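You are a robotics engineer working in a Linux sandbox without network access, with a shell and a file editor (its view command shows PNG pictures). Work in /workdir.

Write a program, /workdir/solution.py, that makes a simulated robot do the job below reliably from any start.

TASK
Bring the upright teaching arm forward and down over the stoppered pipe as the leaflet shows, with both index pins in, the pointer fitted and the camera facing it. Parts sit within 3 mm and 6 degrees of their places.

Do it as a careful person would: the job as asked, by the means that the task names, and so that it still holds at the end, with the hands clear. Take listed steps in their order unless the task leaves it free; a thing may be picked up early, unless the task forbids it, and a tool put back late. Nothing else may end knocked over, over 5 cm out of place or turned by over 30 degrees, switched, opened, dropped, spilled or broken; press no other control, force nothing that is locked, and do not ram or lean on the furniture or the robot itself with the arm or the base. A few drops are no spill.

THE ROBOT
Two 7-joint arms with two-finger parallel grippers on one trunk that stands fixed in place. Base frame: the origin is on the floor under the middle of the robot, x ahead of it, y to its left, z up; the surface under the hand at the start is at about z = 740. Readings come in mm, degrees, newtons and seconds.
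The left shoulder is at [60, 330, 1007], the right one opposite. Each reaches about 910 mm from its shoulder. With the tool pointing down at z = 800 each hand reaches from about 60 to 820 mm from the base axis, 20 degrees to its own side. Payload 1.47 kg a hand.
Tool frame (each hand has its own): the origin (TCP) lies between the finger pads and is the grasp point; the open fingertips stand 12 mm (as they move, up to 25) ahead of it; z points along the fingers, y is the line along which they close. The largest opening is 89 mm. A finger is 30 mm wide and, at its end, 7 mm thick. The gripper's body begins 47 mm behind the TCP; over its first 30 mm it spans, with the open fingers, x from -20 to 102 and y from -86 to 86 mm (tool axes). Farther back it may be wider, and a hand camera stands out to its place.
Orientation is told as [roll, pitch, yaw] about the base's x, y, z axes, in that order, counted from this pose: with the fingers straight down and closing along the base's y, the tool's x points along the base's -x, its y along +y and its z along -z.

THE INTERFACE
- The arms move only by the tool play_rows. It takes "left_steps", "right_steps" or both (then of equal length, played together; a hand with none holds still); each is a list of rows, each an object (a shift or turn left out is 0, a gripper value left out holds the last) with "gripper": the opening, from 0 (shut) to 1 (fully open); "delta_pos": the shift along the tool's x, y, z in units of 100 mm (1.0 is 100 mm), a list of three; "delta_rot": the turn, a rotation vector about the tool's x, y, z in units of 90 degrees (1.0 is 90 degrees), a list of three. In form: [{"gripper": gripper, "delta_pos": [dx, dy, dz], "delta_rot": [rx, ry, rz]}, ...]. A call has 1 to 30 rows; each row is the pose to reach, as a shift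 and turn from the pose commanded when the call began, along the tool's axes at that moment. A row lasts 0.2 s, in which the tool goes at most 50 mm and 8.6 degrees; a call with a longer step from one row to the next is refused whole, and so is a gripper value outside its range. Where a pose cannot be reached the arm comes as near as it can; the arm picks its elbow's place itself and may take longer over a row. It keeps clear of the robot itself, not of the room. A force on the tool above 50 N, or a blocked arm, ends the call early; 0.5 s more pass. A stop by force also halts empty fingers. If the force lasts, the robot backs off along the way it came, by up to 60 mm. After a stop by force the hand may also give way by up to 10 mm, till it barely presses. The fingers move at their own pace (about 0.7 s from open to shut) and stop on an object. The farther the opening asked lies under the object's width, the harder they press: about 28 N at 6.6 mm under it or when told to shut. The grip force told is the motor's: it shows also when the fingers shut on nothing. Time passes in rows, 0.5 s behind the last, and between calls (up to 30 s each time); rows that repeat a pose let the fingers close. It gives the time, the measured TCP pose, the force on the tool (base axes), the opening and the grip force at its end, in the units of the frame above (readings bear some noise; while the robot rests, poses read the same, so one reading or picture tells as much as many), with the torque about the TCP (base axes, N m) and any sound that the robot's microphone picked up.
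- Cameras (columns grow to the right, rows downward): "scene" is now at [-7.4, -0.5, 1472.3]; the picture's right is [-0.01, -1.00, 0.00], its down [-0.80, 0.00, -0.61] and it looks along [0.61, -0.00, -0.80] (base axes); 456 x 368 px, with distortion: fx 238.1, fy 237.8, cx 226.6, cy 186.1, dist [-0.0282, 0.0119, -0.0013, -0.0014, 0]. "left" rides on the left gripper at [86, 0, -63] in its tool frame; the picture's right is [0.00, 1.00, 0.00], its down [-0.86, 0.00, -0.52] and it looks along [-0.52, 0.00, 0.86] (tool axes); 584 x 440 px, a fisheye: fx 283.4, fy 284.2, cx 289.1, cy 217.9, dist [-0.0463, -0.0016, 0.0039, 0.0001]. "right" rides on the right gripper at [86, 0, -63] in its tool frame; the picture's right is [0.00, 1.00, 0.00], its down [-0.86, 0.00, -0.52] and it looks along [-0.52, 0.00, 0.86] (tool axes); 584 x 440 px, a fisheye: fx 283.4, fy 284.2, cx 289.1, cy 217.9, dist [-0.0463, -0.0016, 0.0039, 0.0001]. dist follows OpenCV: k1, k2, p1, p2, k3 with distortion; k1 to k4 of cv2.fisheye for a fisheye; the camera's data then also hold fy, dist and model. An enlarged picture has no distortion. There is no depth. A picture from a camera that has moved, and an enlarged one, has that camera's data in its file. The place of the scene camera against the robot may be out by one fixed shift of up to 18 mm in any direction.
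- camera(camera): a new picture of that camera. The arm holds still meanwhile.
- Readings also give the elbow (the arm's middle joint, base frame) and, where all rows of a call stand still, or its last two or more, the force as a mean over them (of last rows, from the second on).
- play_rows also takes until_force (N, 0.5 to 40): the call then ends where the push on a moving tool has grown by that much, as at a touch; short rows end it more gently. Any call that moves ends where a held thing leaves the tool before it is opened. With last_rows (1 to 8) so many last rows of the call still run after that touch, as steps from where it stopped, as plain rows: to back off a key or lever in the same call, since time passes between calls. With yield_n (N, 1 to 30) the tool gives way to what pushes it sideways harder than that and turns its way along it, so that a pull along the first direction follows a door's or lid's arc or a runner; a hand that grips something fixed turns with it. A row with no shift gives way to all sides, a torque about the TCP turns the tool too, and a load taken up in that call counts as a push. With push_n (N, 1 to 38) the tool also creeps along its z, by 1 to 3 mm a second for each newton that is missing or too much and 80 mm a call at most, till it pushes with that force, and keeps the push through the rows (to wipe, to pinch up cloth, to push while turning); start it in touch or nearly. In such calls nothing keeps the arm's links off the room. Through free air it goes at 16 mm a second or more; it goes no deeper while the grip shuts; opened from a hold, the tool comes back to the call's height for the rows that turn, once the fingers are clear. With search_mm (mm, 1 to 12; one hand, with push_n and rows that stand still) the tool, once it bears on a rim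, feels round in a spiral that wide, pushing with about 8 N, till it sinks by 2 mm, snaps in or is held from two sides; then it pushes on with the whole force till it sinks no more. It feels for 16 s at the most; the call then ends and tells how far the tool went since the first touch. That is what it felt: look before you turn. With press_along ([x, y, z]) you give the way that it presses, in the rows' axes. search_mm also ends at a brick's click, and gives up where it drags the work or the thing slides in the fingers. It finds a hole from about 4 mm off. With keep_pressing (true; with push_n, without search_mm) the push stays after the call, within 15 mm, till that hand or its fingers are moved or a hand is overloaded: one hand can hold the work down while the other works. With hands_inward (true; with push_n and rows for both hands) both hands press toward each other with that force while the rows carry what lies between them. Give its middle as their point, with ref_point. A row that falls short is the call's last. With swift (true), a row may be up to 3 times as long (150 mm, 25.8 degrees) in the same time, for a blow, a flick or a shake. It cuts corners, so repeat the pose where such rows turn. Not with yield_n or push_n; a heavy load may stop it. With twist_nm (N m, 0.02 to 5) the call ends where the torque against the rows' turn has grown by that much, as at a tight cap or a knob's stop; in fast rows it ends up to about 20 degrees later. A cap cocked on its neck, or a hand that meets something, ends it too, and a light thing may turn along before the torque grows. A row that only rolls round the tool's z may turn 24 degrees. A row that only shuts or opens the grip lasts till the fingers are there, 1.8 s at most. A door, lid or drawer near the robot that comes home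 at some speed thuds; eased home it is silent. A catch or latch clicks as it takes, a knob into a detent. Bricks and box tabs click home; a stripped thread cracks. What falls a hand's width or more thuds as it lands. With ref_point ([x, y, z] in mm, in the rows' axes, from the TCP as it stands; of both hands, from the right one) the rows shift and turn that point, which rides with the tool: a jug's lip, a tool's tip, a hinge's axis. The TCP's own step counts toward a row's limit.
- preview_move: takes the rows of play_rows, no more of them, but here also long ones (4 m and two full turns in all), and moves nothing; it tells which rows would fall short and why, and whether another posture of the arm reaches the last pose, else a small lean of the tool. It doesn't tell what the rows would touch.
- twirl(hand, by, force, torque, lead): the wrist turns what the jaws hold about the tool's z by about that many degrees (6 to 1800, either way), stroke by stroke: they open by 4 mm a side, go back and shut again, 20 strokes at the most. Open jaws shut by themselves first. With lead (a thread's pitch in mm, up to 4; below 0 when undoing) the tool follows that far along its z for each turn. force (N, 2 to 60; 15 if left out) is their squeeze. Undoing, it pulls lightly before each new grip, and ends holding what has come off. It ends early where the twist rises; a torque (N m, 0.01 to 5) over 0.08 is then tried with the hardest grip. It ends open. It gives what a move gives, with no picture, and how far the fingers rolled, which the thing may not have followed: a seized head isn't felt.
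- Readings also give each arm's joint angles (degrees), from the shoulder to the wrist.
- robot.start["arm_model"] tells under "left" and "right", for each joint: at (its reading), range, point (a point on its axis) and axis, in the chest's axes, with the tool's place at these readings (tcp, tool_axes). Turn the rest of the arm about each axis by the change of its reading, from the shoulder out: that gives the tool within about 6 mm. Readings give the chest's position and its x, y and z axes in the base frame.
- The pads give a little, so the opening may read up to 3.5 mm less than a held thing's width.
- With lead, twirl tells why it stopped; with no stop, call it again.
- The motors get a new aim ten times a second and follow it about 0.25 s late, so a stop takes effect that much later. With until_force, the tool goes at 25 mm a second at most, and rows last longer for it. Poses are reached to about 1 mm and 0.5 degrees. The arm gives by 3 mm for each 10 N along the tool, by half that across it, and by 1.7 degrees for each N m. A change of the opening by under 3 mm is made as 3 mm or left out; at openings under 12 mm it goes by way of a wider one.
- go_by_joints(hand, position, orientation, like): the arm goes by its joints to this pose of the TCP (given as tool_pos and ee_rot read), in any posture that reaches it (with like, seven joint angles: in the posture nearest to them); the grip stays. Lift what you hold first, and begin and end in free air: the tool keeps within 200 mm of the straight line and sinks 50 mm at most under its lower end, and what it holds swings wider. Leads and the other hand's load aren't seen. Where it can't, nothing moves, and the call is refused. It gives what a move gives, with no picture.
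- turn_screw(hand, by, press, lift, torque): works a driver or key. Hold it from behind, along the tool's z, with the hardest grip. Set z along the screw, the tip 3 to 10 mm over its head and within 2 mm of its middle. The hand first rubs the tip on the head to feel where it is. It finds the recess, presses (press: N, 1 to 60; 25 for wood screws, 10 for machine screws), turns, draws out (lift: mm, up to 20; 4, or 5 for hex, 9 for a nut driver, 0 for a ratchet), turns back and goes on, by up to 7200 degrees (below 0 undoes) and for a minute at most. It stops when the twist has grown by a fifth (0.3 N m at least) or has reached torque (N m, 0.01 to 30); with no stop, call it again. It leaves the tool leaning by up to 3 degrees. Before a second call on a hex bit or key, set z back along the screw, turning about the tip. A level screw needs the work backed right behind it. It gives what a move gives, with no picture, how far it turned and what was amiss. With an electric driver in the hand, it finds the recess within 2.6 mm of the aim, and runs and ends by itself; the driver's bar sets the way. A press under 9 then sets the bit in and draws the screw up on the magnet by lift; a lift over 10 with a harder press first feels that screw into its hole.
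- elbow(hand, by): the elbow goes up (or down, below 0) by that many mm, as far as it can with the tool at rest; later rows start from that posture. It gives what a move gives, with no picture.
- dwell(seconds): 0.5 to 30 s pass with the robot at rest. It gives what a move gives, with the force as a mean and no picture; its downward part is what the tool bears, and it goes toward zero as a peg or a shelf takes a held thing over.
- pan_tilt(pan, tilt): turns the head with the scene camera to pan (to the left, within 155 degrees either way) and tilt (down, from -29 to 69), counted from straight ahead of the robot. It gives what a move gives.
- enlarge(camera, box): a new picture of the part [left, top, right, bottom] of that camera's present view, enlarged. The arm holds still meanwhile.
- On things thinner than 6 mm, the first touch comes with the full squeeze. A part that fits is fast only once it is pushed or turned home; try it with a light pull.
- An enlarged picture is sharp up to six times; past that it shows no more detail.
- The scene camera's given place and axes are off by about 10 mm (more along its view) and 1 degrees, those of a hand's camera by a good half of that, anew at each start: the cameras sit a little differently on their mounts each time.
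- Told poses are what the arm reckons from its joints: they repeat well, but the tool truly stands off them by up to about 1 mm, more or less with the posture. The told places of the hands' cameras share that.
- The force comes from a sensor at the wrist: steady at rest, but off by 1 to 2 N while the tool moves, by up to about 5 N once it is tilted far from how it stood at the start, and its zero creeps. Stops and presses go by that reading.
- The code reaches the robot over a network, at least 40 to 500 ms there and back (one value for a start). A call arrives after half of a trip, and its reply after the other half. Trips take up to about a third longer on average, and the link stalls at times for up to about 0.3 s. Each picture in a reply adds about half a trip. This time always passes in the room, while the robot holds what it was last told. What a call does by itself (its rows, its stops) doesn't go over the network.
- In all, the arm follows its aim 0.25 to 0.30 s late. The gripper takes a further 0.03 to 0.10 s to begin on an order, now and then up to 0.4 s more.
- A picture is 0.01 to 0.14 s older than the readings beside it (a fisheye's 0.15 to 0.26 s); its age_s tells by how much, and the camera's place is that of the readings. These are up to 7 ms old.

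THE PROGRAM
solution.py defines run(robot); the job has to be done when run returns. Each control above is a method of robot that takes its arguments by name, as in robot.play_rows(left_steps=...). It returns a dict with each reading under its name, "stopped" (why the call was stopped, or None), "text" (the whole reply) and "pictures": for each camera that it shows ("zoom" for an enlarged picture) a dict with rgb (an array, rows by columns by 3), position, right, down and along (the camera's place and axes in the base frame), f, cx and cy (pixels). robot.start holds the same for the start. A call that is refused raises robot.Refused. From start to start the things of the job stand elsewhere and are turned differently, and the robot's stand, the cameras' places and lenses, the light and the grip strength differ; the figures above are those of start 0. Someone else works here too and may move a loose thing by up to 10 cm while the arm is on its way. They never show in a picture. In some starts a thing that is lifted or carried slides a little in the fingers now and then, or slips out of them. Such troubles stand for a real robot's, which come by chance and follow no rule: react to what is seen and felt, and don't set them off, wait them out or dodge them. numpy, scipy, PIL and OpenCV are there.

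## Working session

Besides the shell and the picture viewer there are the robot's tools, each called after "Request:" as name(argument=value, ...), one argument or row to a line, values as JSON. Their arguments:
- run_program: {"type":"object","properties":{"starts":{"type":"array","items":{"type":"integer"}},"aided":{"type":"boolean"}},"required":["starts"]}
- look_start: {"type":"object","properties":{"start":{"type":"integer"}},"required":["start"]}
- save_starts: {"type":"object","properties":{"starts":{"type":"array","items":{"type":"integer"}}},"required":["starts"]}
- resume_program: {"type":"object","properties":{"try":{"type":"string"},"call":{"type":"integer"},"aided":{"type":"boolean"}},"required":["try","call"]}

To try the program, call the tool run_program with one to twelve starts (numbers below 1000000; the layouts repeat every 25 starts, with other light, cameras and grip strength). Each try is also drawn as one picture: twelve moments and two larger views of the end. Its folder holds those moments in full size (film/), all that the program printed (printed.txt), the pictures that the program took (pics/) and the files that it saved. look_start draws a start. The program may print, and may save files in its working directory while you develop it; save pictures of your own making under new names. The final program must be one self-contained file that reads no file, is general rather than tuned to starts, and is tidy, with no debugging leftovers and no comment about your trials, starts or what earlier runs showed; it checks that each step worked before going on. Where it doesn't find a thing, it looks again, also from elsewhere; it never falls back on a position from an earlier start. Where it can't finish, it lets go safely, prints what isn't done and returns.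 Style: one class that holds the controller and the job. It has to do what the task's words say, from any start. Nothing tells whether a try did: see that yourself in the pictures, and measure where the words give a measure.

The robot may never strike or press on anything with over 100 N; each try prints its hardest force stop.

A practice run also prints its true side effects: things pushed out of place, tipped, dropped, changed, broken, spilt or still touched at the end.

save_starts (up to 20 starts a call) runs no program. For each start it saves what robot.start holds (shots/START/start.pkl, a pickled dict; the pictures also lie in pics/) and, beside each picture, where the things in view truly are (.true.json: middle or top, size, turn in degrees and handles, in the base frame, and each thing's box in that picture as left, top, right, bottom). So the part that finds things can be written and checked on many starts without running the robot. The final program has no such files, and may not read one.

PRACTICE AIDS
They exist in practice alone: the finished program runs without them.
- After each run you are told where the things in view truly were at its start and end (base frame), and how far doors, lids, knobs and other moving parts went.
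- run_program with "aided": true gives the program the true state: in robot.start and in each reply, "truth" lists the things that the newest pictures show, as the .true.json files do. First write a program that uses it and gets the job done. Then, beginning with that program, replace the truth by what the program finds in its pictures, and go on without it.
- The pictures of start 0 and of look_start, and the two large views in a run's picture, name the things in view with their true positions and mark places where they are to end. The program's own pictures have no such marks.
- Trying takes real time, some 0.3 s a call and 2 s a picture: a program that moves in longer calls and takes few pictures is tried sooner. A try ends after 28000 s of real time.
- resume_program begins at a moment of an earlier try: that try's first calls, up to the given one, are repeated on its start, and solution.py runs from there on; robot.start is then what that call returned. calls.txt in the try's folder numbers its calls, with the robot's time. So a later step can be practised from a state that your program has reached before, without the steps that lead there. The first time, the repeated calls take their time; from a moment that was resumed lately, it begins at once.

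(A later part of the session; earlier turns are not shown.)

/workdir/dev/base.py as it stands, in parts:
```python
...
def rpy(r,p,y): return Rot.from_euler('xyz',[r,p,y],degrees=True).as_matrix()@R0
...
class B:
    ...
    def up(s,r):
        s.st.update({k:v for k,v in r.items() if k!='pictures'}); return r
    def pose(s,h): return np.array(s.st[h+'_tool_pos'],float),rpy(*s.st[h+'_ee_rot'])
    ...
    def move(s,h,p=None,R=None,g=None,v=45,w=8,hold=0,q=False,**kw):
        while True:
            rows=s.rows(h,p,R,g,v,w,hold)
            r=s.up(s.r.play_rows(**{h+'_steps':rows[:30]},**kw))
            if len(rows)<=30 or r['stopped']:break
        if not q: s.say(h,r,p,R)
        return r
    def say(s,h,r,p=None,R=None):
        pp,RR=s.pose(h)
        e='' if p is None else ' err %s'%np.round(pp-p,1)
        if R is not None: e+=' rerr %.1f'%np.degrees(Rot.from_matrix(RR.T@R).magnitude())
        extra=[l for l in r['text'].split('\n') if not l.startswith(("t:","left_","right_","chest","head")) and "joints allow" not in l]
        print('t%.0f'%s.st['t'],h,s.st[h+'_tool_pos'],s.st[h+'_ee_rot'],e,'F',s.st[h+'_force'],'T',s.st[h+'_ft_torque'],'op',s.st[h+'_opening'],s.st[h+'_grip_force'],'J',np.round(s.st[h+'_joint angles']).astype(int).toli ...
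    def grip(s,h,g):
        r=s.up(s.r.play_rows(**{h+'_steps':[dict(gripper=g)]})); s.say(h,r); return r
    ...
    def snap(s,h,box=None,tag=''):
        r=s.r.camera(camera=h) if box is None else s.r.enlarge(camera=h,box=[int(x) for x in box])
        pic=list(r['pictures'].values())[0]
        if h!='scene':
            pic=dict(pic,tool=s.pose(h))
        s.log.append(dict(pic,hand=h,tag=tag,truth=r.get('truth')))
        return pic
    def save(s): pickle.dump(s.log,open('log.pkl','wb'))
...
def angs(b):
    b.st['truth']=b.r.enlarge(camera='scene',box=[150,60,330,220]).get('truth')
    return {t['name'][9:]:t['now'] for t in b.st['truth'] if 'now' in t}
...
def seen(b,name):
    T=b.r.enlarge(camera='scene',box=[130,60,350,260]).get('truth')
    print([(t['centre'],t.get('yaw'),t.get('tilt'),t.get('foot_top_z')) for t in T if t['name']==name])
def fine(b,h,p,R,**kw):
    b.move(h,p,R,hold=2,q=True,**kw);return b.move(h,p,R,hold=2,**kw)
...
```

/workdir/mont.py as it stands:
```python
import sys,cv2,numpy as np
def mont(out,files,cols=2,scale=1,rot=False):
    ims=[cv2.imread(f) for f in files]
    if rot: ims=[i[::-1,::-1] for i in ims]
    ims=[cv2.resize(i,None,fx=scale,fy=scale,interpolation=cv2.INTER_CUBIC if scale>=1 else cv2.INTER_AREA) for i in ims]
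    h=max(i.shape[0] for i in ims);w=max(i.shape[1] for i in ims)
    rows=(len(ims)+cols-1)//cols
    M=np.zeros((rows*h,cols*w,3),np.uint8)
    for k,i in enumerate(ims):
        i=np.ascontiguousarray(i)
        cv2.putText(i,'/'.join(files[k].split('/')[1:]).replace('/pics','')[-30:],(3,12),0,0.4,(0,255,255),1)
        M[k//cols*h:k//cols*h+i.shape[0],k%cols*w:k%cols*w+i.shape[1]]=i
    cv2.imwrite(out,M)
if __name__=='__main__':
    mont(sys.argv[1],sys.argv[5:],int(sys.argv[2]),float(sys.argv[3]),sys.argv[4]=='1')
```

View /workdir/m2.png

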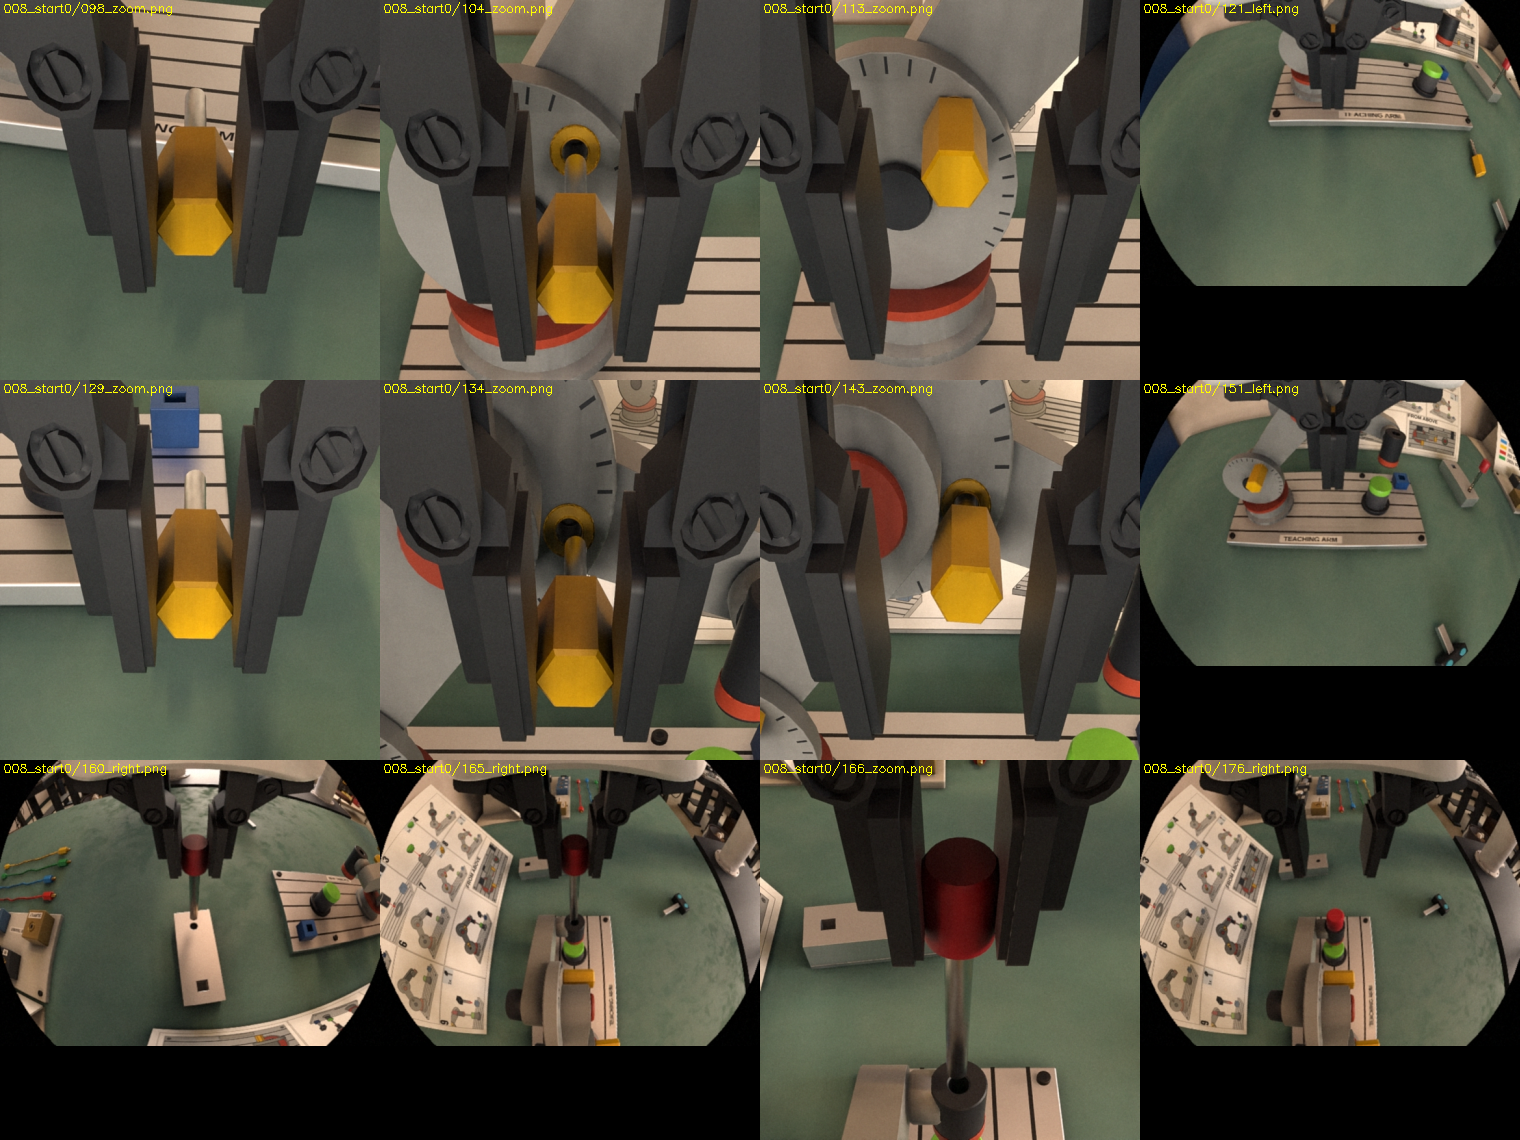

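```bash
cd /workdir; cat > dev/e7.py <<'E'
def run(robot):
    b=B(robot);Y=110;A=np.array
    h='left';rng=np.random.default_rng(0)
    print(angs(b))
    r=b.up(robot.go_by_joints(hand=h,position=[480,100,900],orientation=[0,0,0],like=[60,-20,-30,130,-10,70,-140]));b.say(h,r)
    C=[A([480,100,900.]),rpy(0,0,0)]
    def err():
        p,R=b.pose(h);return '%s %s'%(np.round(p-C[0],1),np.round(Rot.from_matrix(R@C[1].T).as_rotvec(degrees=True),1))
    def mv(p,n,hold=0,g=None):
        d=C[1].T@(p-C[0]);rows=[dict(delta_pos=list(d*k/n/100)) for k in list(range(1,n+1))+[n]*hold]
        if g is not None:
            for r in rows:r['gripper']=g
        b.up(robot.play_rows(left_steps=rows));C[0]=p
    for i in range(12):
        d=rng.normal(size=3)*[30,50,20];p=A([480,100,900])+d
        n=int(np.linalg.norm(p-C[0])/(40 if i<6 else 8))+1
        mv(p,n);s=err()
        b.up(robot.dwell(seconds=1));s+=' | '+err()
        b.up(robot.dwell(seconds=2));s+=' | '+err()
        mv(p,1,g=.3*(i%2));s+=' | g '+err()
        print(s)
    for i in range(14):
        mv(C[0]+[0,.3 if i<7 else -.3,0],1);print(err())
    for i in range(3):
        b.up(robot.dwell(seconds=30));print(angs(b),err())
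    b.save()
E
cat dev/base.py dev/e7.py > solution.py
```

```text
(no output)
```

Request:
resume_program(
  try="runs/007_start0",
  call=70,
  aided=true,
)

```text
start 0: the program ran to its end; ended at 306 s after 70 calls; force stops 0; side effects: none; picture: runs/009_start0/film.png
truly, at the start (base frame, mm): index pin middle [465.0, 4.0, 748.0], turned -79.0 degrees; index pin middle [504.0, -114.0, 748.0], turned -91.0 degrees; practice pipe middle [535.0, 235.0, 758.0], turned 150.0 degrees; pipe stopper middle [761.0, 150.0, 748.0], turned -145.0 degrees; mast camera middle [401.0, -145.0, 752.0], turned -157.0 degrees; teach pointer middle [659.0, -262.0, 797.0], turned -83.0 degrees; teaching wrist middle [627.0, 110.0, 1039.0], turned to -0.0 degrees (shut -10.0, open 95.0); teaching forearm middle [657.0, 110.0, 973.0], turned to -0.0 degrees (shut -10.0, open 95.0); teaching upper arm middle [628.0, 110.0, 896.0], turned to -0.0 degrees (shut -10.0, open 55.0)
truly, at the end (base frame, mm): index pin middle [465.0, 4.0, 748.0], turned -79.0 degrees; index pin middle [504.0, -114.0, 748.0], turned -91.0 degrees; practice pipe middle [624.0, -55.0, 770.0], turned 150.0 degrees; pipe stopper middle [624.0, -55.0, 788.0], turned -25.0 degrees; mast camera middle [401.0, -145.0, 752.0], turned -157.0 degrees; teach pointer middle [659.0, -262.0, 797.0], turned -83.0 degrees; teaching upper arm middle [628.0, 62.0, 879.0], turned to 39.7 degrees (shut -10.0, open 55.0); teaching forearm middle [657.0, 1.0, 893.0], turned to 70.3 degrees (shut -10.0, open 95.0); teaching wrist middle [627.0, -54.0, 866.0], turned to 69.9 degrees (shut -10.0, open 95.0); green hose plug middle [510.0, -535.0, 747.0], turned 90.0 degrees; yellow hose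 plug middle [468.0, -559.0, 747.0], turned 90.0 degrees; blue hose plug middle [552.0, -559.0, 747.0], turned 90.0 degrees; red hose plug middle [594.0, -535.0, 747.0], turned 90.0 degrees; tool holder middle [692.0, -258.0, 754.0], turned -83.0 degrees; arm leaflet middle [877.0, -100.0, 873.0], turned -90.0 degrees
truly, parts that move: teaching wrist turns from -10 (shut) to 95 (open) degrees: -0 at the start, -0 to 69.9 on the way, 69.9 at the end; teaching forearm turns from -10 (shut) to 95 (open) degrees: -0 at the start, -0 to 70.3 on the way, 70.3 at the end; teaching upper arm turns from -10 (shut) to 55 (open) degrees: -0 at the start, -0 to 39.7 on the way, 39.7 at the end
{'wrist': 69.9, 'forearm': 70.3}
t119 left [479.8, 100.9, 900.1] [0.2, -0.1, 0.0]  F [0.0, 0.1, 0.0] T [-0.01, -0.01, -0.01] op 49.3 0.1 J [39, 6, -10, 121, 1, 53, -152]  
[0.  0.  0.2] [ 0.2 -0.1  0. ] | [0.  0.1 0.1] [ 0.2 -0.1  0. ] | [0.  0.1 0.1] [ 0.2 -0.1  0. ] | g [0.  0.1 0.1] [ 0.2 -0.1  0. ]
[-0.  -0.   0.9] [ 0.3 -0.1  0. ] | [-0.1  0.1  0.8] [ 0.2 -0.1  0. ] | [-0.1  0.1  0.8] [ 0.2 -0.1  0. ] | g [-0.1  0.1  0.8] [ 0.2 -0.1  0. ]
[-0.1  0.   0.4] [ 0.2 -0.  -0.1] | [-0.1 -0.1  0.4] [0.1 0.  0. ] | [-0.1  0.   0.4] [0.1 0.  0. ] | g [-0.1  0.   0.4] [0.1 0.  0. ]
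[-0.4 -0.3 -0.5] [ 0.2 -0.1  0. ] | [ 0.3 -0.2  0.1] [0.1 0.  0. ] | [ 0.3 -0.2  0.1] [0.1 0.  0. ] | g [ 0.3 -0.2  0.1] [0.1 0.  0. ]
[-0.  -0.2  0.4] [ 0.  -0.1  0. ] | [ 0.2 -0.2  0.3] [0.1 0.  0. ] | [ 0.2 -0.2  0.3] [0.1 0.  0. ] | g [ 0.2 -0.2  0.3] [0.1 0.  0. ]
[0.2 0.  0.5] [0.1 0.  0. ] | [0.2 0.  0.5] [0.1 0.  0. ] | [0.2 0.  0.5] [0.1 0.  0. ] | g [-0.1 -0.1 -0.6] [0.1 0.  0. ]
[-0.7 -0.2 -0.2] [0.1 0.  0. ] | [-0.7 -0.  -0.2] [0.1 0.  0. ] | [-0.7 -0.  -0.2] [0.1 0.  0. ] | g [-0.7 -0.  -0.2] [0.1 0.  0. ]
[-0.4 -1.1  0.1] [ 0.1  0.1 -0. ] | [-0.4 -0.7  0.2] [0.1 0.  0. ] | [-0.4 -0.7  0.2] [0.1 0.  0. ] | g [-0.4 -0.7  0.2] [0.1 0.  0. ]
[-0.8  0.2 -0. ] [0.1 0.  0. ] | [-0.7 -0.   0.1] [0.1 0.  0. ] | [-0.7 -0.   0.1] [0.1 0.  0. ] | g [-0.7 -0.   0.1] [0.1 0.  0. ]
[ 0.3 -0.4 -0.1] [0.1 0.  0. ] | [ 0.2 -0.4 -0.1] [0.1 0.  0. ] | [ 0.2 -0.4 -0.1] [0.1 0.  0. ] | g [ 0.2 -0.4 -0.1] [0.1 0.  0. ]
[ 0.4 -0.2  0.8] [0.1 0.  0. ] | [ 0.3 -0.6  0.8] [0.1 0.  0. ] | [ 0.3 -0.6  0.8] [0.1 0.  0. ] | g [ 0.3 -0.6  0.8] [0.1 0.  0. ]
[1.  0.1 0.2] [ 0.1  0.1 -0. ] | [ 0.8 -0.2  0.3] [0.1 0.  0. ] | [ 0.8 -0.2  0.3] [0.1 0.  0. ] | g [ 0.8 -0.2  0.2] [0.1 0.  0. ]
[ 0.7 -0.5  0.3] [0.1 0.  0. ]
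[0.6 0.3 0.3] [0.1 0.  0. ]
[ 0.6 -0.2  0.4] [0.1 0.  0. ]
[ 0.6 -0.5  0.3] [0.1 0.  0. ]
[0.8 0.4 0.5] [0.1 0.  0. ]
[ 0.8 -0.   0.5] [0.1 0.  0. ]
[ 0.7 -0.3  0.5] [0.1 0.  0. ]
[ 0.7 -0.   0.5] [0.1 0.  0. ]
[0.7 0.3 0.5] [0.1 0.  0. ]
[0.7 0.6 0.5] [0.1 0.  0. ]
[ 0.7 -0.3  0.3] [0.1 0.  0. ]
[0.7 0.1 0.3] [0.1 0.  0. ]
[0.7 0.4 0.3] [0.1 0.  0. ]
[ 1.  -0.3  0.3] [0.1 0.  0. ]
{'upper arm': 39.7, 'forearm': 70.3, 'wrist': 69.9} [ 1.  -0.2  0.3] [0.1 0.  0. ]
{'upper arm': 39.7, 'forearm': 70.3, 'wrist': 69.9} [ 1.  -0.2  0.3] [0.1 0.  0. ]
{'upper arm': 39.7, 'forearm': 70.3, 'wrist': 69.9} [ 1.  -0.2  0.3] [0.1 0.  0. ]
```

```bash
cd /workdir; cat > dev/e8.py <<'E'
def run(robot):
    b=B(robot);Y=110;A=np.array
    h='right'
    b.move(h,[480,-200,950],rpy(0,0,-60))
    a=23;m=A([np.cos(np.radians(a)),np.sin(np.radians(a)),0]);head=A([401,-145,751])-25*m
    R=rpy(0,-20,a)
    off=A([3,0,17.])
    p=head-R@off
    b.move(h,[400,-150,860],rpy(0,0,0),g=.8)
    b.move(h,p-R[:,2]*60,R);fine(b,h,p,R);b.grip(h,.6);b.grip(h,0);seen(b,'mast camera')
    b.move(h,p+[0,0,100],R);b.snap(h);seen(b,'mast camera')
    b.move(h,[430,-80,920],rpy(0,-20,-90));b.move(h,[430,-80,920],rpy(0,0,-200));b.move(h,[430,-80,920],rpy(0,10,-120))
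    for hd in(-110,):
        R=rpy(0,70,hd);spot=A([430,-40,800])
        b.move(h,spot-R@off+[0,0,60],R);fine(b,h,spot-R@off+[0,0,6],R);seen(b,'mast camera');b.snap(h)
        b.move(h,spot-R@off+[0,0,-4],R,v=1,until_force=2.5);seen(b,'mast camera')
        b.grip(h,.6);seen(b,'mast camera');b.grip(h,.85)
        p,_=b.pose(h);b.move(h,p-R[:,2]*70,R,v=20);seen(b,'mast camera');b.snap(h)
    R=rpy(0,0,-110);b.move(h,spot+[0,0,100],R);b.snap(h)
    fine(b,h,spot+[0,0,16],R);b.grip(h,.6);b.grip(h,0);seen(b,'mast camera')
    b.move(h,spot+[0,0,100],R);b.snap(h)
    b.move(h,[480,-200,920],rpy(0,0,-190));R=rpy(0,0,-270);b.move(h,[668,-200,880],R)
    t=A([668,Y-216,752+60+16.])
    b.move(h,t+[0,0,30],R);fine(b,h,t+[0,0,25],R);b.snap(h);b.snap(h,[240,190,340,370]);seen(b,'mast camera')
    b.move(h,t+[0,0,-4],R,v=1.5,until_force=4);seen(b,'mast camera');b.grip(h,.7);b.move(h,t+[0,-10,70],R);seen(b,'mast camera');b.snap(h)
    b.save()
E
cat dev/base.py dev/e8.py > solution.py; tail -1 runs/008_start0/calls.txt
```

```text
148 200.7 s camera
```

Request:
resume_program(
  try="runs/008_start0",
  call=148,
  aided=true,
)

```text
start 0: the program ran to its end; ended at 257 s after 50 calls; force stops 0; side effects: none; picture: runs/010_start0/film.png
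truly, at the start (base frame, mm): index pin middle [465.0, 4.0, 748.0], turned -79.0 degrees; index pin middle [504.0, -114.0, 748.0], turned -91.0 degrees; practice pipe middle [535.0, 235.0, 758.0], turned 150.0 degrees; pipe stopper middle [761.0, 150.0, 748.0], turned -145.0 degrees; mast camera middle [401.0, -145.0, 752.0], turned -157.0 degrees; teach pointer middle [659.0, -262.0, 797.0], turned -83.0 degrees; teaching wrist middle [627.0, 110.0, 1039.0], turned to -0.0 degrees (shut -10.0, open 95.0); teaching forearm middle [657.0, 110.0, 973.0], turned to -0.0 degrees (shut -10.0, open 95.0); teaching upper arm middle [628.0, 110.0, 896.0], turned to -0.0 degrees (shut -10.0, open 55.0)
truly, at the end (base frame, mm): index pin middle [601.0, 90.0, 845.0], turned -92.0 degrees; index pin middle [634.0, 9.0, 893.0], turned -90.0 degrees; practice pipe middle [622.0, -55.0, 770.0], turned 151.0 degrees; pipe stopper middle [622.0, -55.0, 788.0], turned -24.0 degrees; mast camera middle [663.0, -76.0, 776.0], turned -173.0 degrees; teach pointer middle [623.0, -56.0, 849.0], turned 7.0 degrees; teaching wrist middle [627.0, -56.0, 859.0], turned to 66.2 degrees (shut -10.0, open 95.0); teaching forearm middle [657.0, -1.0, 888.0], turned to 71.0 degrees (shut -10.0, open 95.0); teaching upper arm middle [628.0, 60.0, 878.0], turned to 41.7 degrees (shut -10.0, open 55.0); tool holder middle [692.0, -258.0, 754.0], turned -83.0 degrees; arm leaflet middle [877.0, -100.0, 873.0], turned -90.0 degrees
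truly, parts that move: teaching wrist turns from -10 (shut) to 95 (open) degrees: -0 at the start, -0 to 69.9 on the way, 66.2 at the end; teaching forearm turns from -10 (shut) to 95 (open) degrees: -0 at the start, -0 to 71 on the way, 71 at the end; teaching upper arm turns from -10 (shut) to 55 (open) degrees: -0 at the start, -0 to 41.7 on the way, 41.7 at the end
, -56, -38, -44]  
t235 right [402.0, -118.3, 827.8] [0.6, 70.0, -109.7]  err [ 0.7 -0.1  0.3] rerr 0.3 F [0.5, -0.4, -0.7] T [0.12, 0.03, 0.13] op 75.9 0.0 J [-65, 62, 46, 155, -78, -29, -31]  
[([429.0, -41.0, 775.0], 70.0, 0, [740.0, 810.0])]
t237 right [430.1, -40.1, 900.1] [-0.4, 0.2, -109.9]  err [ 0.1 -0.1  0.1] rerr 0.5 F [0.8, -0.6, -0.8] T [0.1, 0.1, 0.01] op 75.9 0.0 J [-39, 30, 85, 121, -34, 61, -7]  
t240 right [430.6, -40.7, 815.6] [0.0, -0.1, -109.8]  err [ 0.6 -0.7 -0.4] rerr 0.2 F [0.5, -0.1, -0.3] T [0.01, 0.07, 0.01] op 75.9 0.0 J [-27, 34, 69, 125, -43, 50, -2]  
t241 right [430.6, -40.7, 815.6] [0.0, -0.1, -109.8]  F [0.6, 0.0, -0.6] T [0.01, 0.09, 0.01] op 52.8 0.1 J [-27, 34, 69, 125, -43, 50, -2]  
t242 right [430.6, -40.7, 815.8] [0.0, -0.1, -109.8]  F [0.5, 0.1, -0.4] T [-0.01, 0.07, 0.01] op 48.0 27.6 J [-27, 34, 69, 125, -43, 50, -2]  
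[([431.0, -41.0, 775.0], 70.0, 0, [740.0, 810.0])]
t244 right [428.7, -39.5, 900.1] [-0.1, 0.1, -110.2]  err [-1.3  0.5  0.1] rerr 0.2 F [0.7, -0.2, -0.7] T [0.02, 0.09, 0.01] op 48.0 27.5 J [-39, 29, 84, 122, -33, 60, -7]  
t246 right [480.5, -199.9, 920.3] [0.3, 0.4, 170.1]  err [0.5 0.1 0.3] rerr 0.5 F [0.5, -0.1, -0.7] T [0.04, 0.06, 0.01] op 48.0 27.4 J [-80, 15, 101, 127, -19, 57, 42]  
t249 right [668.0, -200.4, 879.9] [0.4, -0.4, 89.9]  err [ 0.  -0.4 -0.1] rerr 0.6 F [0.3, 0.0, -1.1] T [0.0, 0.03, 0.02] op 48.0 27.5 J [-17, 41, 40, 83, -27, 66, 117]  
t250 right [668.2, -105.8, 857.9] [-0.2, 0.1, 89.9]  err [ 0.2  0.2 -0.1] rerr 0.2 F [0.2, 0.4, -0.9] T [-0.03, 0.04, 0.0] op 48.0 27.3 J [-5, 48, 39, 75, -30, 67, 126]  
t253 right [668.7, -105.9, 852.9] [0.2, 0.1, 90.4]  err [ 0.7  0.1 -0.1] rerr 0.5 F [0.4, -0.4, -0.6] T [0.06, 0.06, 0.01] op 48.0 27.8 J [-5, 48, 39, 75, -30, 68, 126]  
[([668.0, -106.0, 812.0], -90.0, 1, [777.0, 847.0])]
t255 right [668.8, -105.8, 845.6] [0.1, 0.1, 90.4]  err [ 0.8  0.2 21.6] rerr 0.4 F [0.2, -0.3, 0.3] T [0.05, 0.01, 0.01] op 48.0 27.8 J [-5, 49, 38, 75, -31, 66, 126] stopped in row 8 (right hand): the force on the tool changed by as much as  
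[([668.0, -106.0, 805.0], -90.0, 0, [770.0, 840.0])]
t256 right [668.8, -105.8, 845.5] [0.1, 0.1, 90.4]  F [0.2, -0.1, -0.2] T [0.03, 0.03, 0.02] op 62.0 0.0 J [-5, 49, 38, 75, -31, 66, 126]  
t257 right [666.9, -116.3, 897.6] [0.1, 0.1, 89.9]  err [-1.1 -0.3 -0.4] rerr 0.2 F [0.3, 0.2, -0.6] T [-0.03, 0.05, 0.01] op 62.0 0.0 J [-6, 44, 39, 74, -28, 72, 124]  
[([663.0, -76.0, 776.0], -173.0, 90, [752.0, 800.0])]
```

```bash
cd /workdir; head -24 runs/010_start0/printed.txt | cut -c1-240 ; P=runs/010_start0/pics; python3 mont.py m2.png 4 0.65 1 $(ls $P/*.png | grep -v 000_ | while read f; do python3 -c "
import json,sys
j=json.load(open('$f'[:-3]+'json'))
if j['position'][2]<1400: print('$f')"; done | tail -8)
```

```text
t202 right [479.5, -198.7, 949.3] [0.4, 0.2, -60.3]  err [-0.5  1.3 -0.7] rerr 0.5 F [0.4, -0.2, -0.3] T [0.03, 0.05, 0.0] op 35.6 0.1 J [22, -5, -4, 125, 0, 59, -102]  
t205 right [399.0, -151.0, 859.9] [-0.4, 0.1, 0.1]  err [-1.  -1.  -0.1] rerr 0.4 F [0.5, -0.1, -0.3] T [0.02, 0.07, 0.0] op 71.5 0.1 J [29, -7, -1, 144, -1, 43, -152]  
t206 right [357.1, -163.8, 825.0] [0.1, -20.3, 23.0]  err [0.8 0.2 0.6] rerr 0.3 F [0.4, -0.7, -0.6] T [0.11, 0.03, 0.06] op 71.5 0.1 J [28, -18, 0, 171, -13, 7, -163]  
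t209 right [374.9, -155.9, 768.0] [-0.3, -20.0, 23.0]  err [-0.3  0.  -0. ] rerr 0.3 F [0.5, -0.2, -0.4] T [0.04, 0.07, 0.03] op 71.5 0.0 J [-13, 6, 28, 155, -93, 0, -95]  
t210 right [374.6, -156.0, 768.1] [0.0, -20.1, 23.0]  F [0.1, -0.6, -0.5] T [0.1, 0.01, 0.04] op 53.7 0.1 J [-13, 6, 28, 155, -94, 0, -94]  
t212 right [374.6, -156.0, 768.2] [0.0, -20.1, 23.0]  F [0.3, -0.3, -0.2] T [0.05, 0.04, 0.03] op 48.0 28.6 J [-13, 6, 28, 155, -94, 0, -94]  
[([401.0, -145.0, 752.0], -176.0, 90, [740.0, 764.0])]
t214 right [374.7, -156.1, 868.5] [-0.1, -20.2, 23.0]  err [-0.5 -0.2  0.5] rerr 0.2 F [0.4, -0.4, -1.0] T [0.08, 0.04, 0.03] op 48.0 27.8 J [-95, 42, 119, 160, -66, 40, -126]  
[([401.0, -145.0, 852.0], -93.0, 90, [840.0, 864.0])]
t218 right [430.4, -79.8, 919.8] [-0.1, -19.9, -89.7]  err [ 0.4  0.2 -0.2] rerr 0.3 F [0.2, -0.5, -0.4] T [0.08, 0.01, -0.03] op 48.0 28.0 J [-88, -14, 126, 114, -5, 70, -51]  
t221 right [430.0, -79.9, 919.9] [0.2, 0.0, 159.7]  err [ 0.   0.1 -0.1] rerr 0.4 F [-0.3, -0.2, -0.7] T [0.04, -0.04, 0.01] op 48.0 27.7 J [-73, 4, 108, 126, -4, 55, 58]  
t224 right [430.6, -80.5, 919.8] [-0.1, 10.1, -119.9]  err [ 0.6 -0.5 -0.2] rerr 0.2 F [0.1, 0.0, -0.8] T [0.02, 0.02, 0.02] op 48.0 27.5 J [-70, 27, 106, 134, -30, 48, -5]  
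t226 right [423.7, -55.9, 863.1] [0.4, 70.1, -109.9]  err [-0.5  0.1  0.1] rerr 0.3 F [0.2, -1.2, -1.2] T [0.19, 0.01, 0.14] op 48.0 28.2 J [-53, 56, 55, 155, -55, -34, -36]  
t229 right [424.2, -56.6, 809.7] [-1.0, 69.8, -111.1]  err [ 0.  -0.6  0.7] rerr 0.4 F [0.5, -0.6, -1.2] T [0.13, 0.03, 0.14] op 48.0 27.8 J [-47, 64, 46, 151, -56, -37, -42]  
[([429.0, -41.0, 781.0], 70.0, 0, [746.0, 816.0])]
t231 right [423.9, -56.4, 803.6] [0.3, 70.0, -109.9]  err [-0.3 -0.4  4.6] rerr 0.2 F [0.5, -0.3, 0.0] T [0.08, 0.03, 0.11] op 48.0 28.0 J [-46, 65, 45, 150, -56, -38, -44] stopped in row 9 (right hand): the force on the tool changed by as 
[([429.0, -41.0, 775.0], 70.0, 0, [740.0, 810.0])]
t232 right [423.8, -56.4, 803.6] [0.3, 70.0, -109.9]  F [0.4, -0.6, -0.4] T [0.09, 0.05, 0.13] op 52.8 0.1 J [-46, 65, 45, 150, -56, -38, -44]  
[([429.0, -41.0, 775.0], 70.0, 0, [740.0, 810.0])]
t233 right [423.8, -56.4, 803.6] [0.3, 70.0, -109.9]  F [0.4, -0.6, -0.5] T [0.1, 0.04, 0.14] op 75.9 0.0 J [-46, 65, 45, 150, -56, -38, -44]  
t235 right [402.0, -118.3, 827.8] [0.6, 70.0, -109.7]  err [ 0.7 -0.1  0.3] rerr 0.3 F [0.5, -0.4, -0.7] T [0.12, 0.03, 0.13] op 75.9 0.0 J [-65, 62, 46, 155, -78, -29, -31]  
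[([429.0, -41.0, 775.0], 70.0, 0, [740.0, 810.0])]
t237 right [430.1, -40.1, 900.1] [-0.4, 0.2, -109.9]  err [ 0.1 -0.1  0.1] rerr 0.5 F [0.8, -0.6, -0.8] T [0.1, 0.1, 0.01] op 75.9 0.0 J [-39, 30, 85, 121, -34, 61, -7]  
t240 right [430.6, -40.7, 815.6] [0.0, -0.1, -109.8]  err [ 0.6 -0.7 -0.4] rerr 0.2 F [0.5, -0.1, -0.3] T [0.01, 0.07, 0.01] op 75.9 0.0 J [-27, 34, 69, 125, -43, 50, -2]  
```

View /workdir/m2.png

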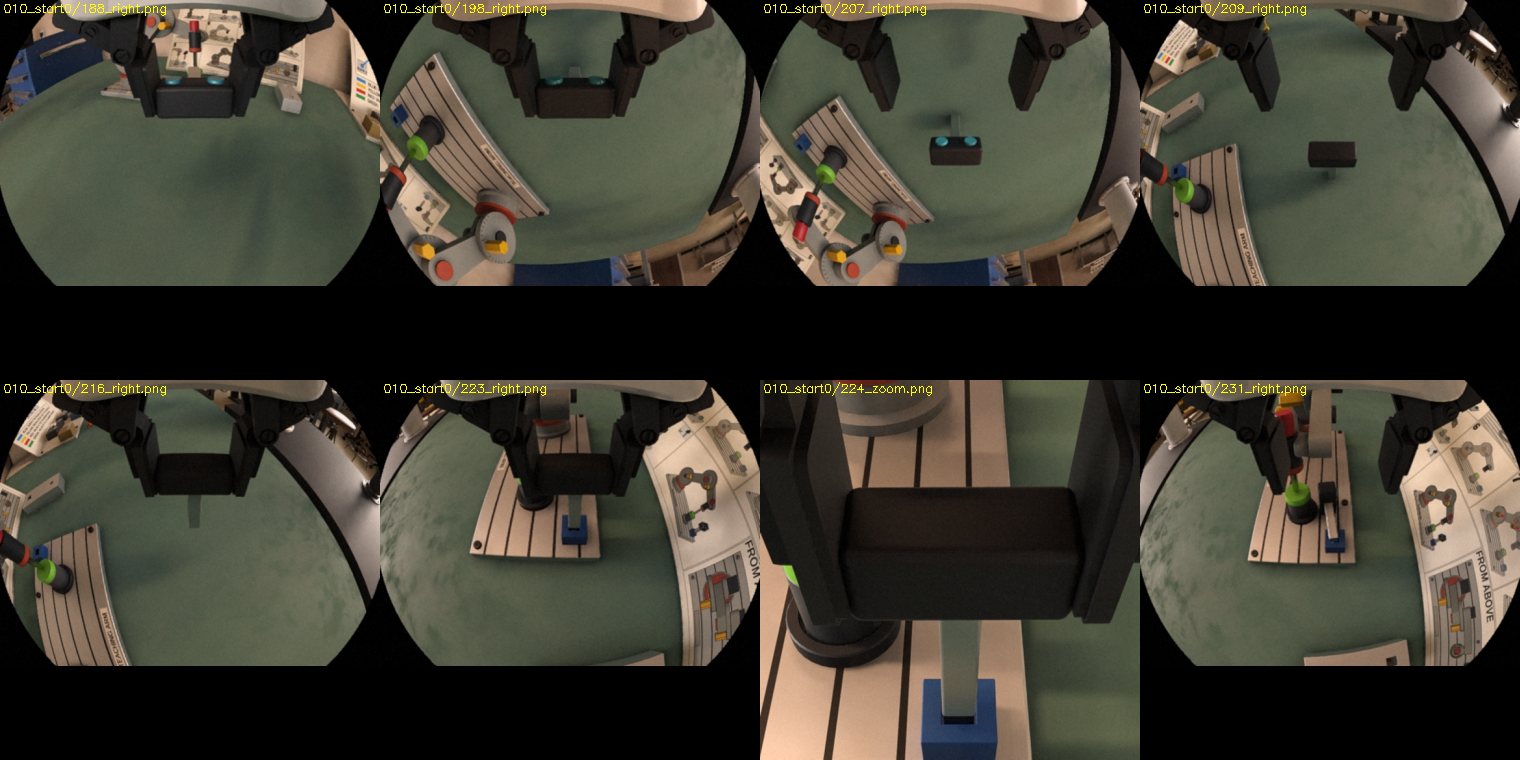

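```bash
cd /workdir; cat > dev/kin.py <<'E'
exec(open('/workdir/dev/base.py').read())
import re
class Kin:
    def __init__(s,st,h):
        m=st['arm_model'][h];s.c=np.array(st['chest position']);s.at=np.array(m['at']);s.P=np.array(m['point'])+s.c;s.A=np.array(m['axis']);s.A/=np.linalg.norm(s.A,axis=1)[:,None]
        s.tcp=np.array(m['tcp'])+s.c;s.R=np.array(m['tool_axes']).T;s.rng=np.array(m['range'])
    def fk(s,q):
        R=np.eye(3);t=np.zeros(3);P=[];A=[]
        for i in range(7):
            P.append(R@s.P[i]+t);A.append(R@s.A[i])
            Q=Rot.from_rotvec(s.A[i]*np.radians(q[i]-s.at[i])).as_matrix();t=t+R@(s.P[i]-Q@s.P[i]);R=R@Q
        return R@s.tcp+t,R@s.R,np.array(P),np.array(A)
    def step(s,q,p,R,W=np.ones(7)):
        for _ in range(4):
            p0,R0_,P,A=s.fk(q);J=np.vstack([np.cross(A,p-P).T/300,A.T])*W
            e=np.r_[(p-p0)/300,Rot.from_matrix(R@R0_.T).as_rotvec()]
            q=q+W*np.degrees(J.T@np.linalg.solve(J@J.T+1e-4*np.eye(6),e))
        return q
def parse(f,h):
    out=[]
    for l in open(f):
        m=re.match(r't\d+ '+h+r' (\[.*?\]) (\[.*?\]).* J (\[.*?\])',l)
        if m:out.append([np.array(eval(x),float) for x in m.groups()])
    return out
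if __name__=='__main__':
    st=pickle.load(open('shots/0/start.pkl','rb'))
    for h,f in(('left','runs/007_start0/printed.txt'),('right','runs/007_start0/printed.txt')):
        k=Kin(st,h);S=parse(f,h)
        for a,b in zip(S,S[1:]):
            if np.abs(a[2]-b[2]).max()<8:continue
            q=a[2];Ra=rpy(*a[1]);rv=Rot.from_matrix(Ra.T@rpy(*b[1])).as_rotvec()
            for t in np.linspace(0,1,30):q=k.step(q,a[0]+t*(b[0]-a[0]),Ra@Rot.from_rotvec(rv*t).as_matrix())
            print(b[0].round(),b[2],(q-b[2]).round(),k.fk(b[2])[2][3].round())
E
python3 dev/kin.py
```

```text
[535. 235. 779.] [  49.   26.  -38.  124.   26.   38. -157.] [-1. -1.  1.  0. -1. -0.  1.] [ 193.  226. 1252.]
[482. 100. 820.] [  66.   18.  -38.  125.   17.   42. -134.] [ 0.  0. -1. -0.  0. -0.  0.] [ 142.  224. 1273.]
[500. -55. 820.] [  68.   36.  -32.   98.   23.   53. -123.] [-1. -0.  1. -0. -1. -0.  1.] [ 164.  147. 1218.]
[623. -56. 803.] [  51.   57.  -28.   63.   26.   66. -127.] [-0. -0. -0.  0. -0. -0. -0.] [ 250.  135. 1128.]
[622. -54. 862.] [  50.   53.  -28.   60.   23.   72. -126.] [ 0.  0. -1.  0.  1.  0. -0.] [ 247.  145. 1146.]
[481. -54. 861.] [  70.   29.  -32.  101.   18.   55. -120.] [-0. -0.  0. -0.  0.  0.  0.] [ 148.  169. 1242.]
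[478. 280. 859.] [  54.    0.  -47.  136.    0.   44. -143.] [ 4. -0. -4.  0. -0. -0. -0.] [ 112.  324. 1300.]
[601. 280. 860.] [ 52.  32. -54. 107.  31.  57. -75.] [-2. -1.  3. -0. -3. -1.  2.] [ 205.  213. 1239.]
[740. 281. 859.] [ 32.  66. -63.  57.  55.  83.  73.] [ 0. -0. -0.  0.  1.  0.  0.] [ 320.  223. 1105.]
[759. 149. 831.] [ 16.  78. -13.  16.  13.  86. 103.] [  9.   0. -45.   7.  43.   2.  -8.] [ 349.  259. 1018.]
[761. 150. 774.] [ 17.  76. -10.  28.  10.  77. 102.] [-1.  5. -3. -8.  3.  3.  0.] [ 346.  252. 1028.]
[741. 279. 861.] [ 10.  51. -11.  60.   9.  70.  90.] [ -7.  39.   2. -74.   1.  34.   5.] [ 318.  295. 1151.]
[600. 280. 860.] [ -8.  21.  15. 109.  -7.  51. -50.] [-1.  0.  0. -0.  0. -0.  0.] [ 213.  338. 1263.]
[481. 280. 860.] [ -18.    0.   25.  136.   -1.   44. -143.] [-1.  1.  1. -0.  0.  0.  0.] [ 112.  324. 1300.]
[480. -55. 860.] [ 14.  29.  33. 101. -19.  56. -95.] [-0.  1.  0. -0. -0. -0. -0.] [ 228.  259. 1242.]
[623. -54. 829.] [  19.   54.   27.   63.  -23.   67. -105.] [ 0.  0. -0. -0. -0.  0. -0.] [ 302.  221. 1142.]
[480. -55. 900.] [ 14.  26.  34.  98. -16.  61. -97.] [ 0.  0. -0. -0. -0. -0. -0.] [ 215.  261. 1251.]
[ 328.  399. 1048.] [  20.  -45.  -24.  137.  -17.   86. -175.] [-30.   5.  21.   1.  15.  -4. -17.] [ -96.  409. 1248.]
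[ 450.   -2. 1000.] [  52.    1.   -4.  114.  -22.   59. -102.] [ 2. -0. -3.  0.  1.  0. -1.] [  98. -287. 1299.]
[530. 112. 898.] [  69.   36.   -9.  112. -112.   71.  -27.] [-1.  0.  1. -0. -1.  1. -0.] [ 144. -133. 1214.]
[606. 110. 897.] [  63.   42.  -12.  101. -117.   64.  -28.] [-0.  0.  0.  0.  0. -0.  0.] [ 176. -126. 1190.]
[606.  62. 879.] [  58.   40.   -9.  109. -122.   67.   17.] [ 0. -0. -0.  0. -0. -0.  0.] [ 188. -141. 1198.]
[536.  62. 878.] [  63.   34.   -6.  119. -118.   74.   18.] [ 0.  0. -0.  0.  0. -1.  0.] [ 159. -148. 1221.]
[536.  -2. 954.] [  61.   16.   -9.  133. -123.   69.   15.] [-0. -0. -0. -0.  0.  0.  0.] [ 130. -220. 1274.]
[636.  -2. 956.] [  53.   26.  -12.  117. -130.   60.   16.] [ 1. -0. -1. -0.  1. -1. -0.] [ 174. -197. 1248.]
[636. -21. 884.] [  45.   34.   -4.  118. -135.   68.   92.] [-1. -0.  1.  0. -0.  0.  0.] [ 209. -186. 1221.]
[536. -20. 884.] [  51.   26.    1.  134. -127.   78.   94.] [ 0. -0. -1. -0. -0. -1. -0.] [ 170. -193. 1247.]
[548. -29. 881.] [ 50.  33.   5. 113. -91.  80.  73.] [ 0. -0.  0.  0. -0.  0. -0.] [ 187. -171. 1224.]
[609. -54. 864.] [  27.   22.    5.  120. -120.   34.  141.] [ 1. -0. -0.  0. -1. -0. -0.] [ 199. -254. 1259.]
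[522. -54. 914.] [  31.    4.    8.  136. -110.   36.  136.] [-0.  0.  0. -0. -0. -0. -0.] [ 118. -286. 1296.]
[ 450. -150. 1000.] [ 35.  -9. -10. 121.  -2.  68.  26.] [ 2.  0. -2.  0. -0. -0.  0.] [  69. -334. 1305.]
[ 399. -349. 1000.] [ 25. -29. -24. 136. -12.  71.   8.] [-1.  0.  1.  0.  1.  0. -0.] [ -22. -392. 1287.]
```

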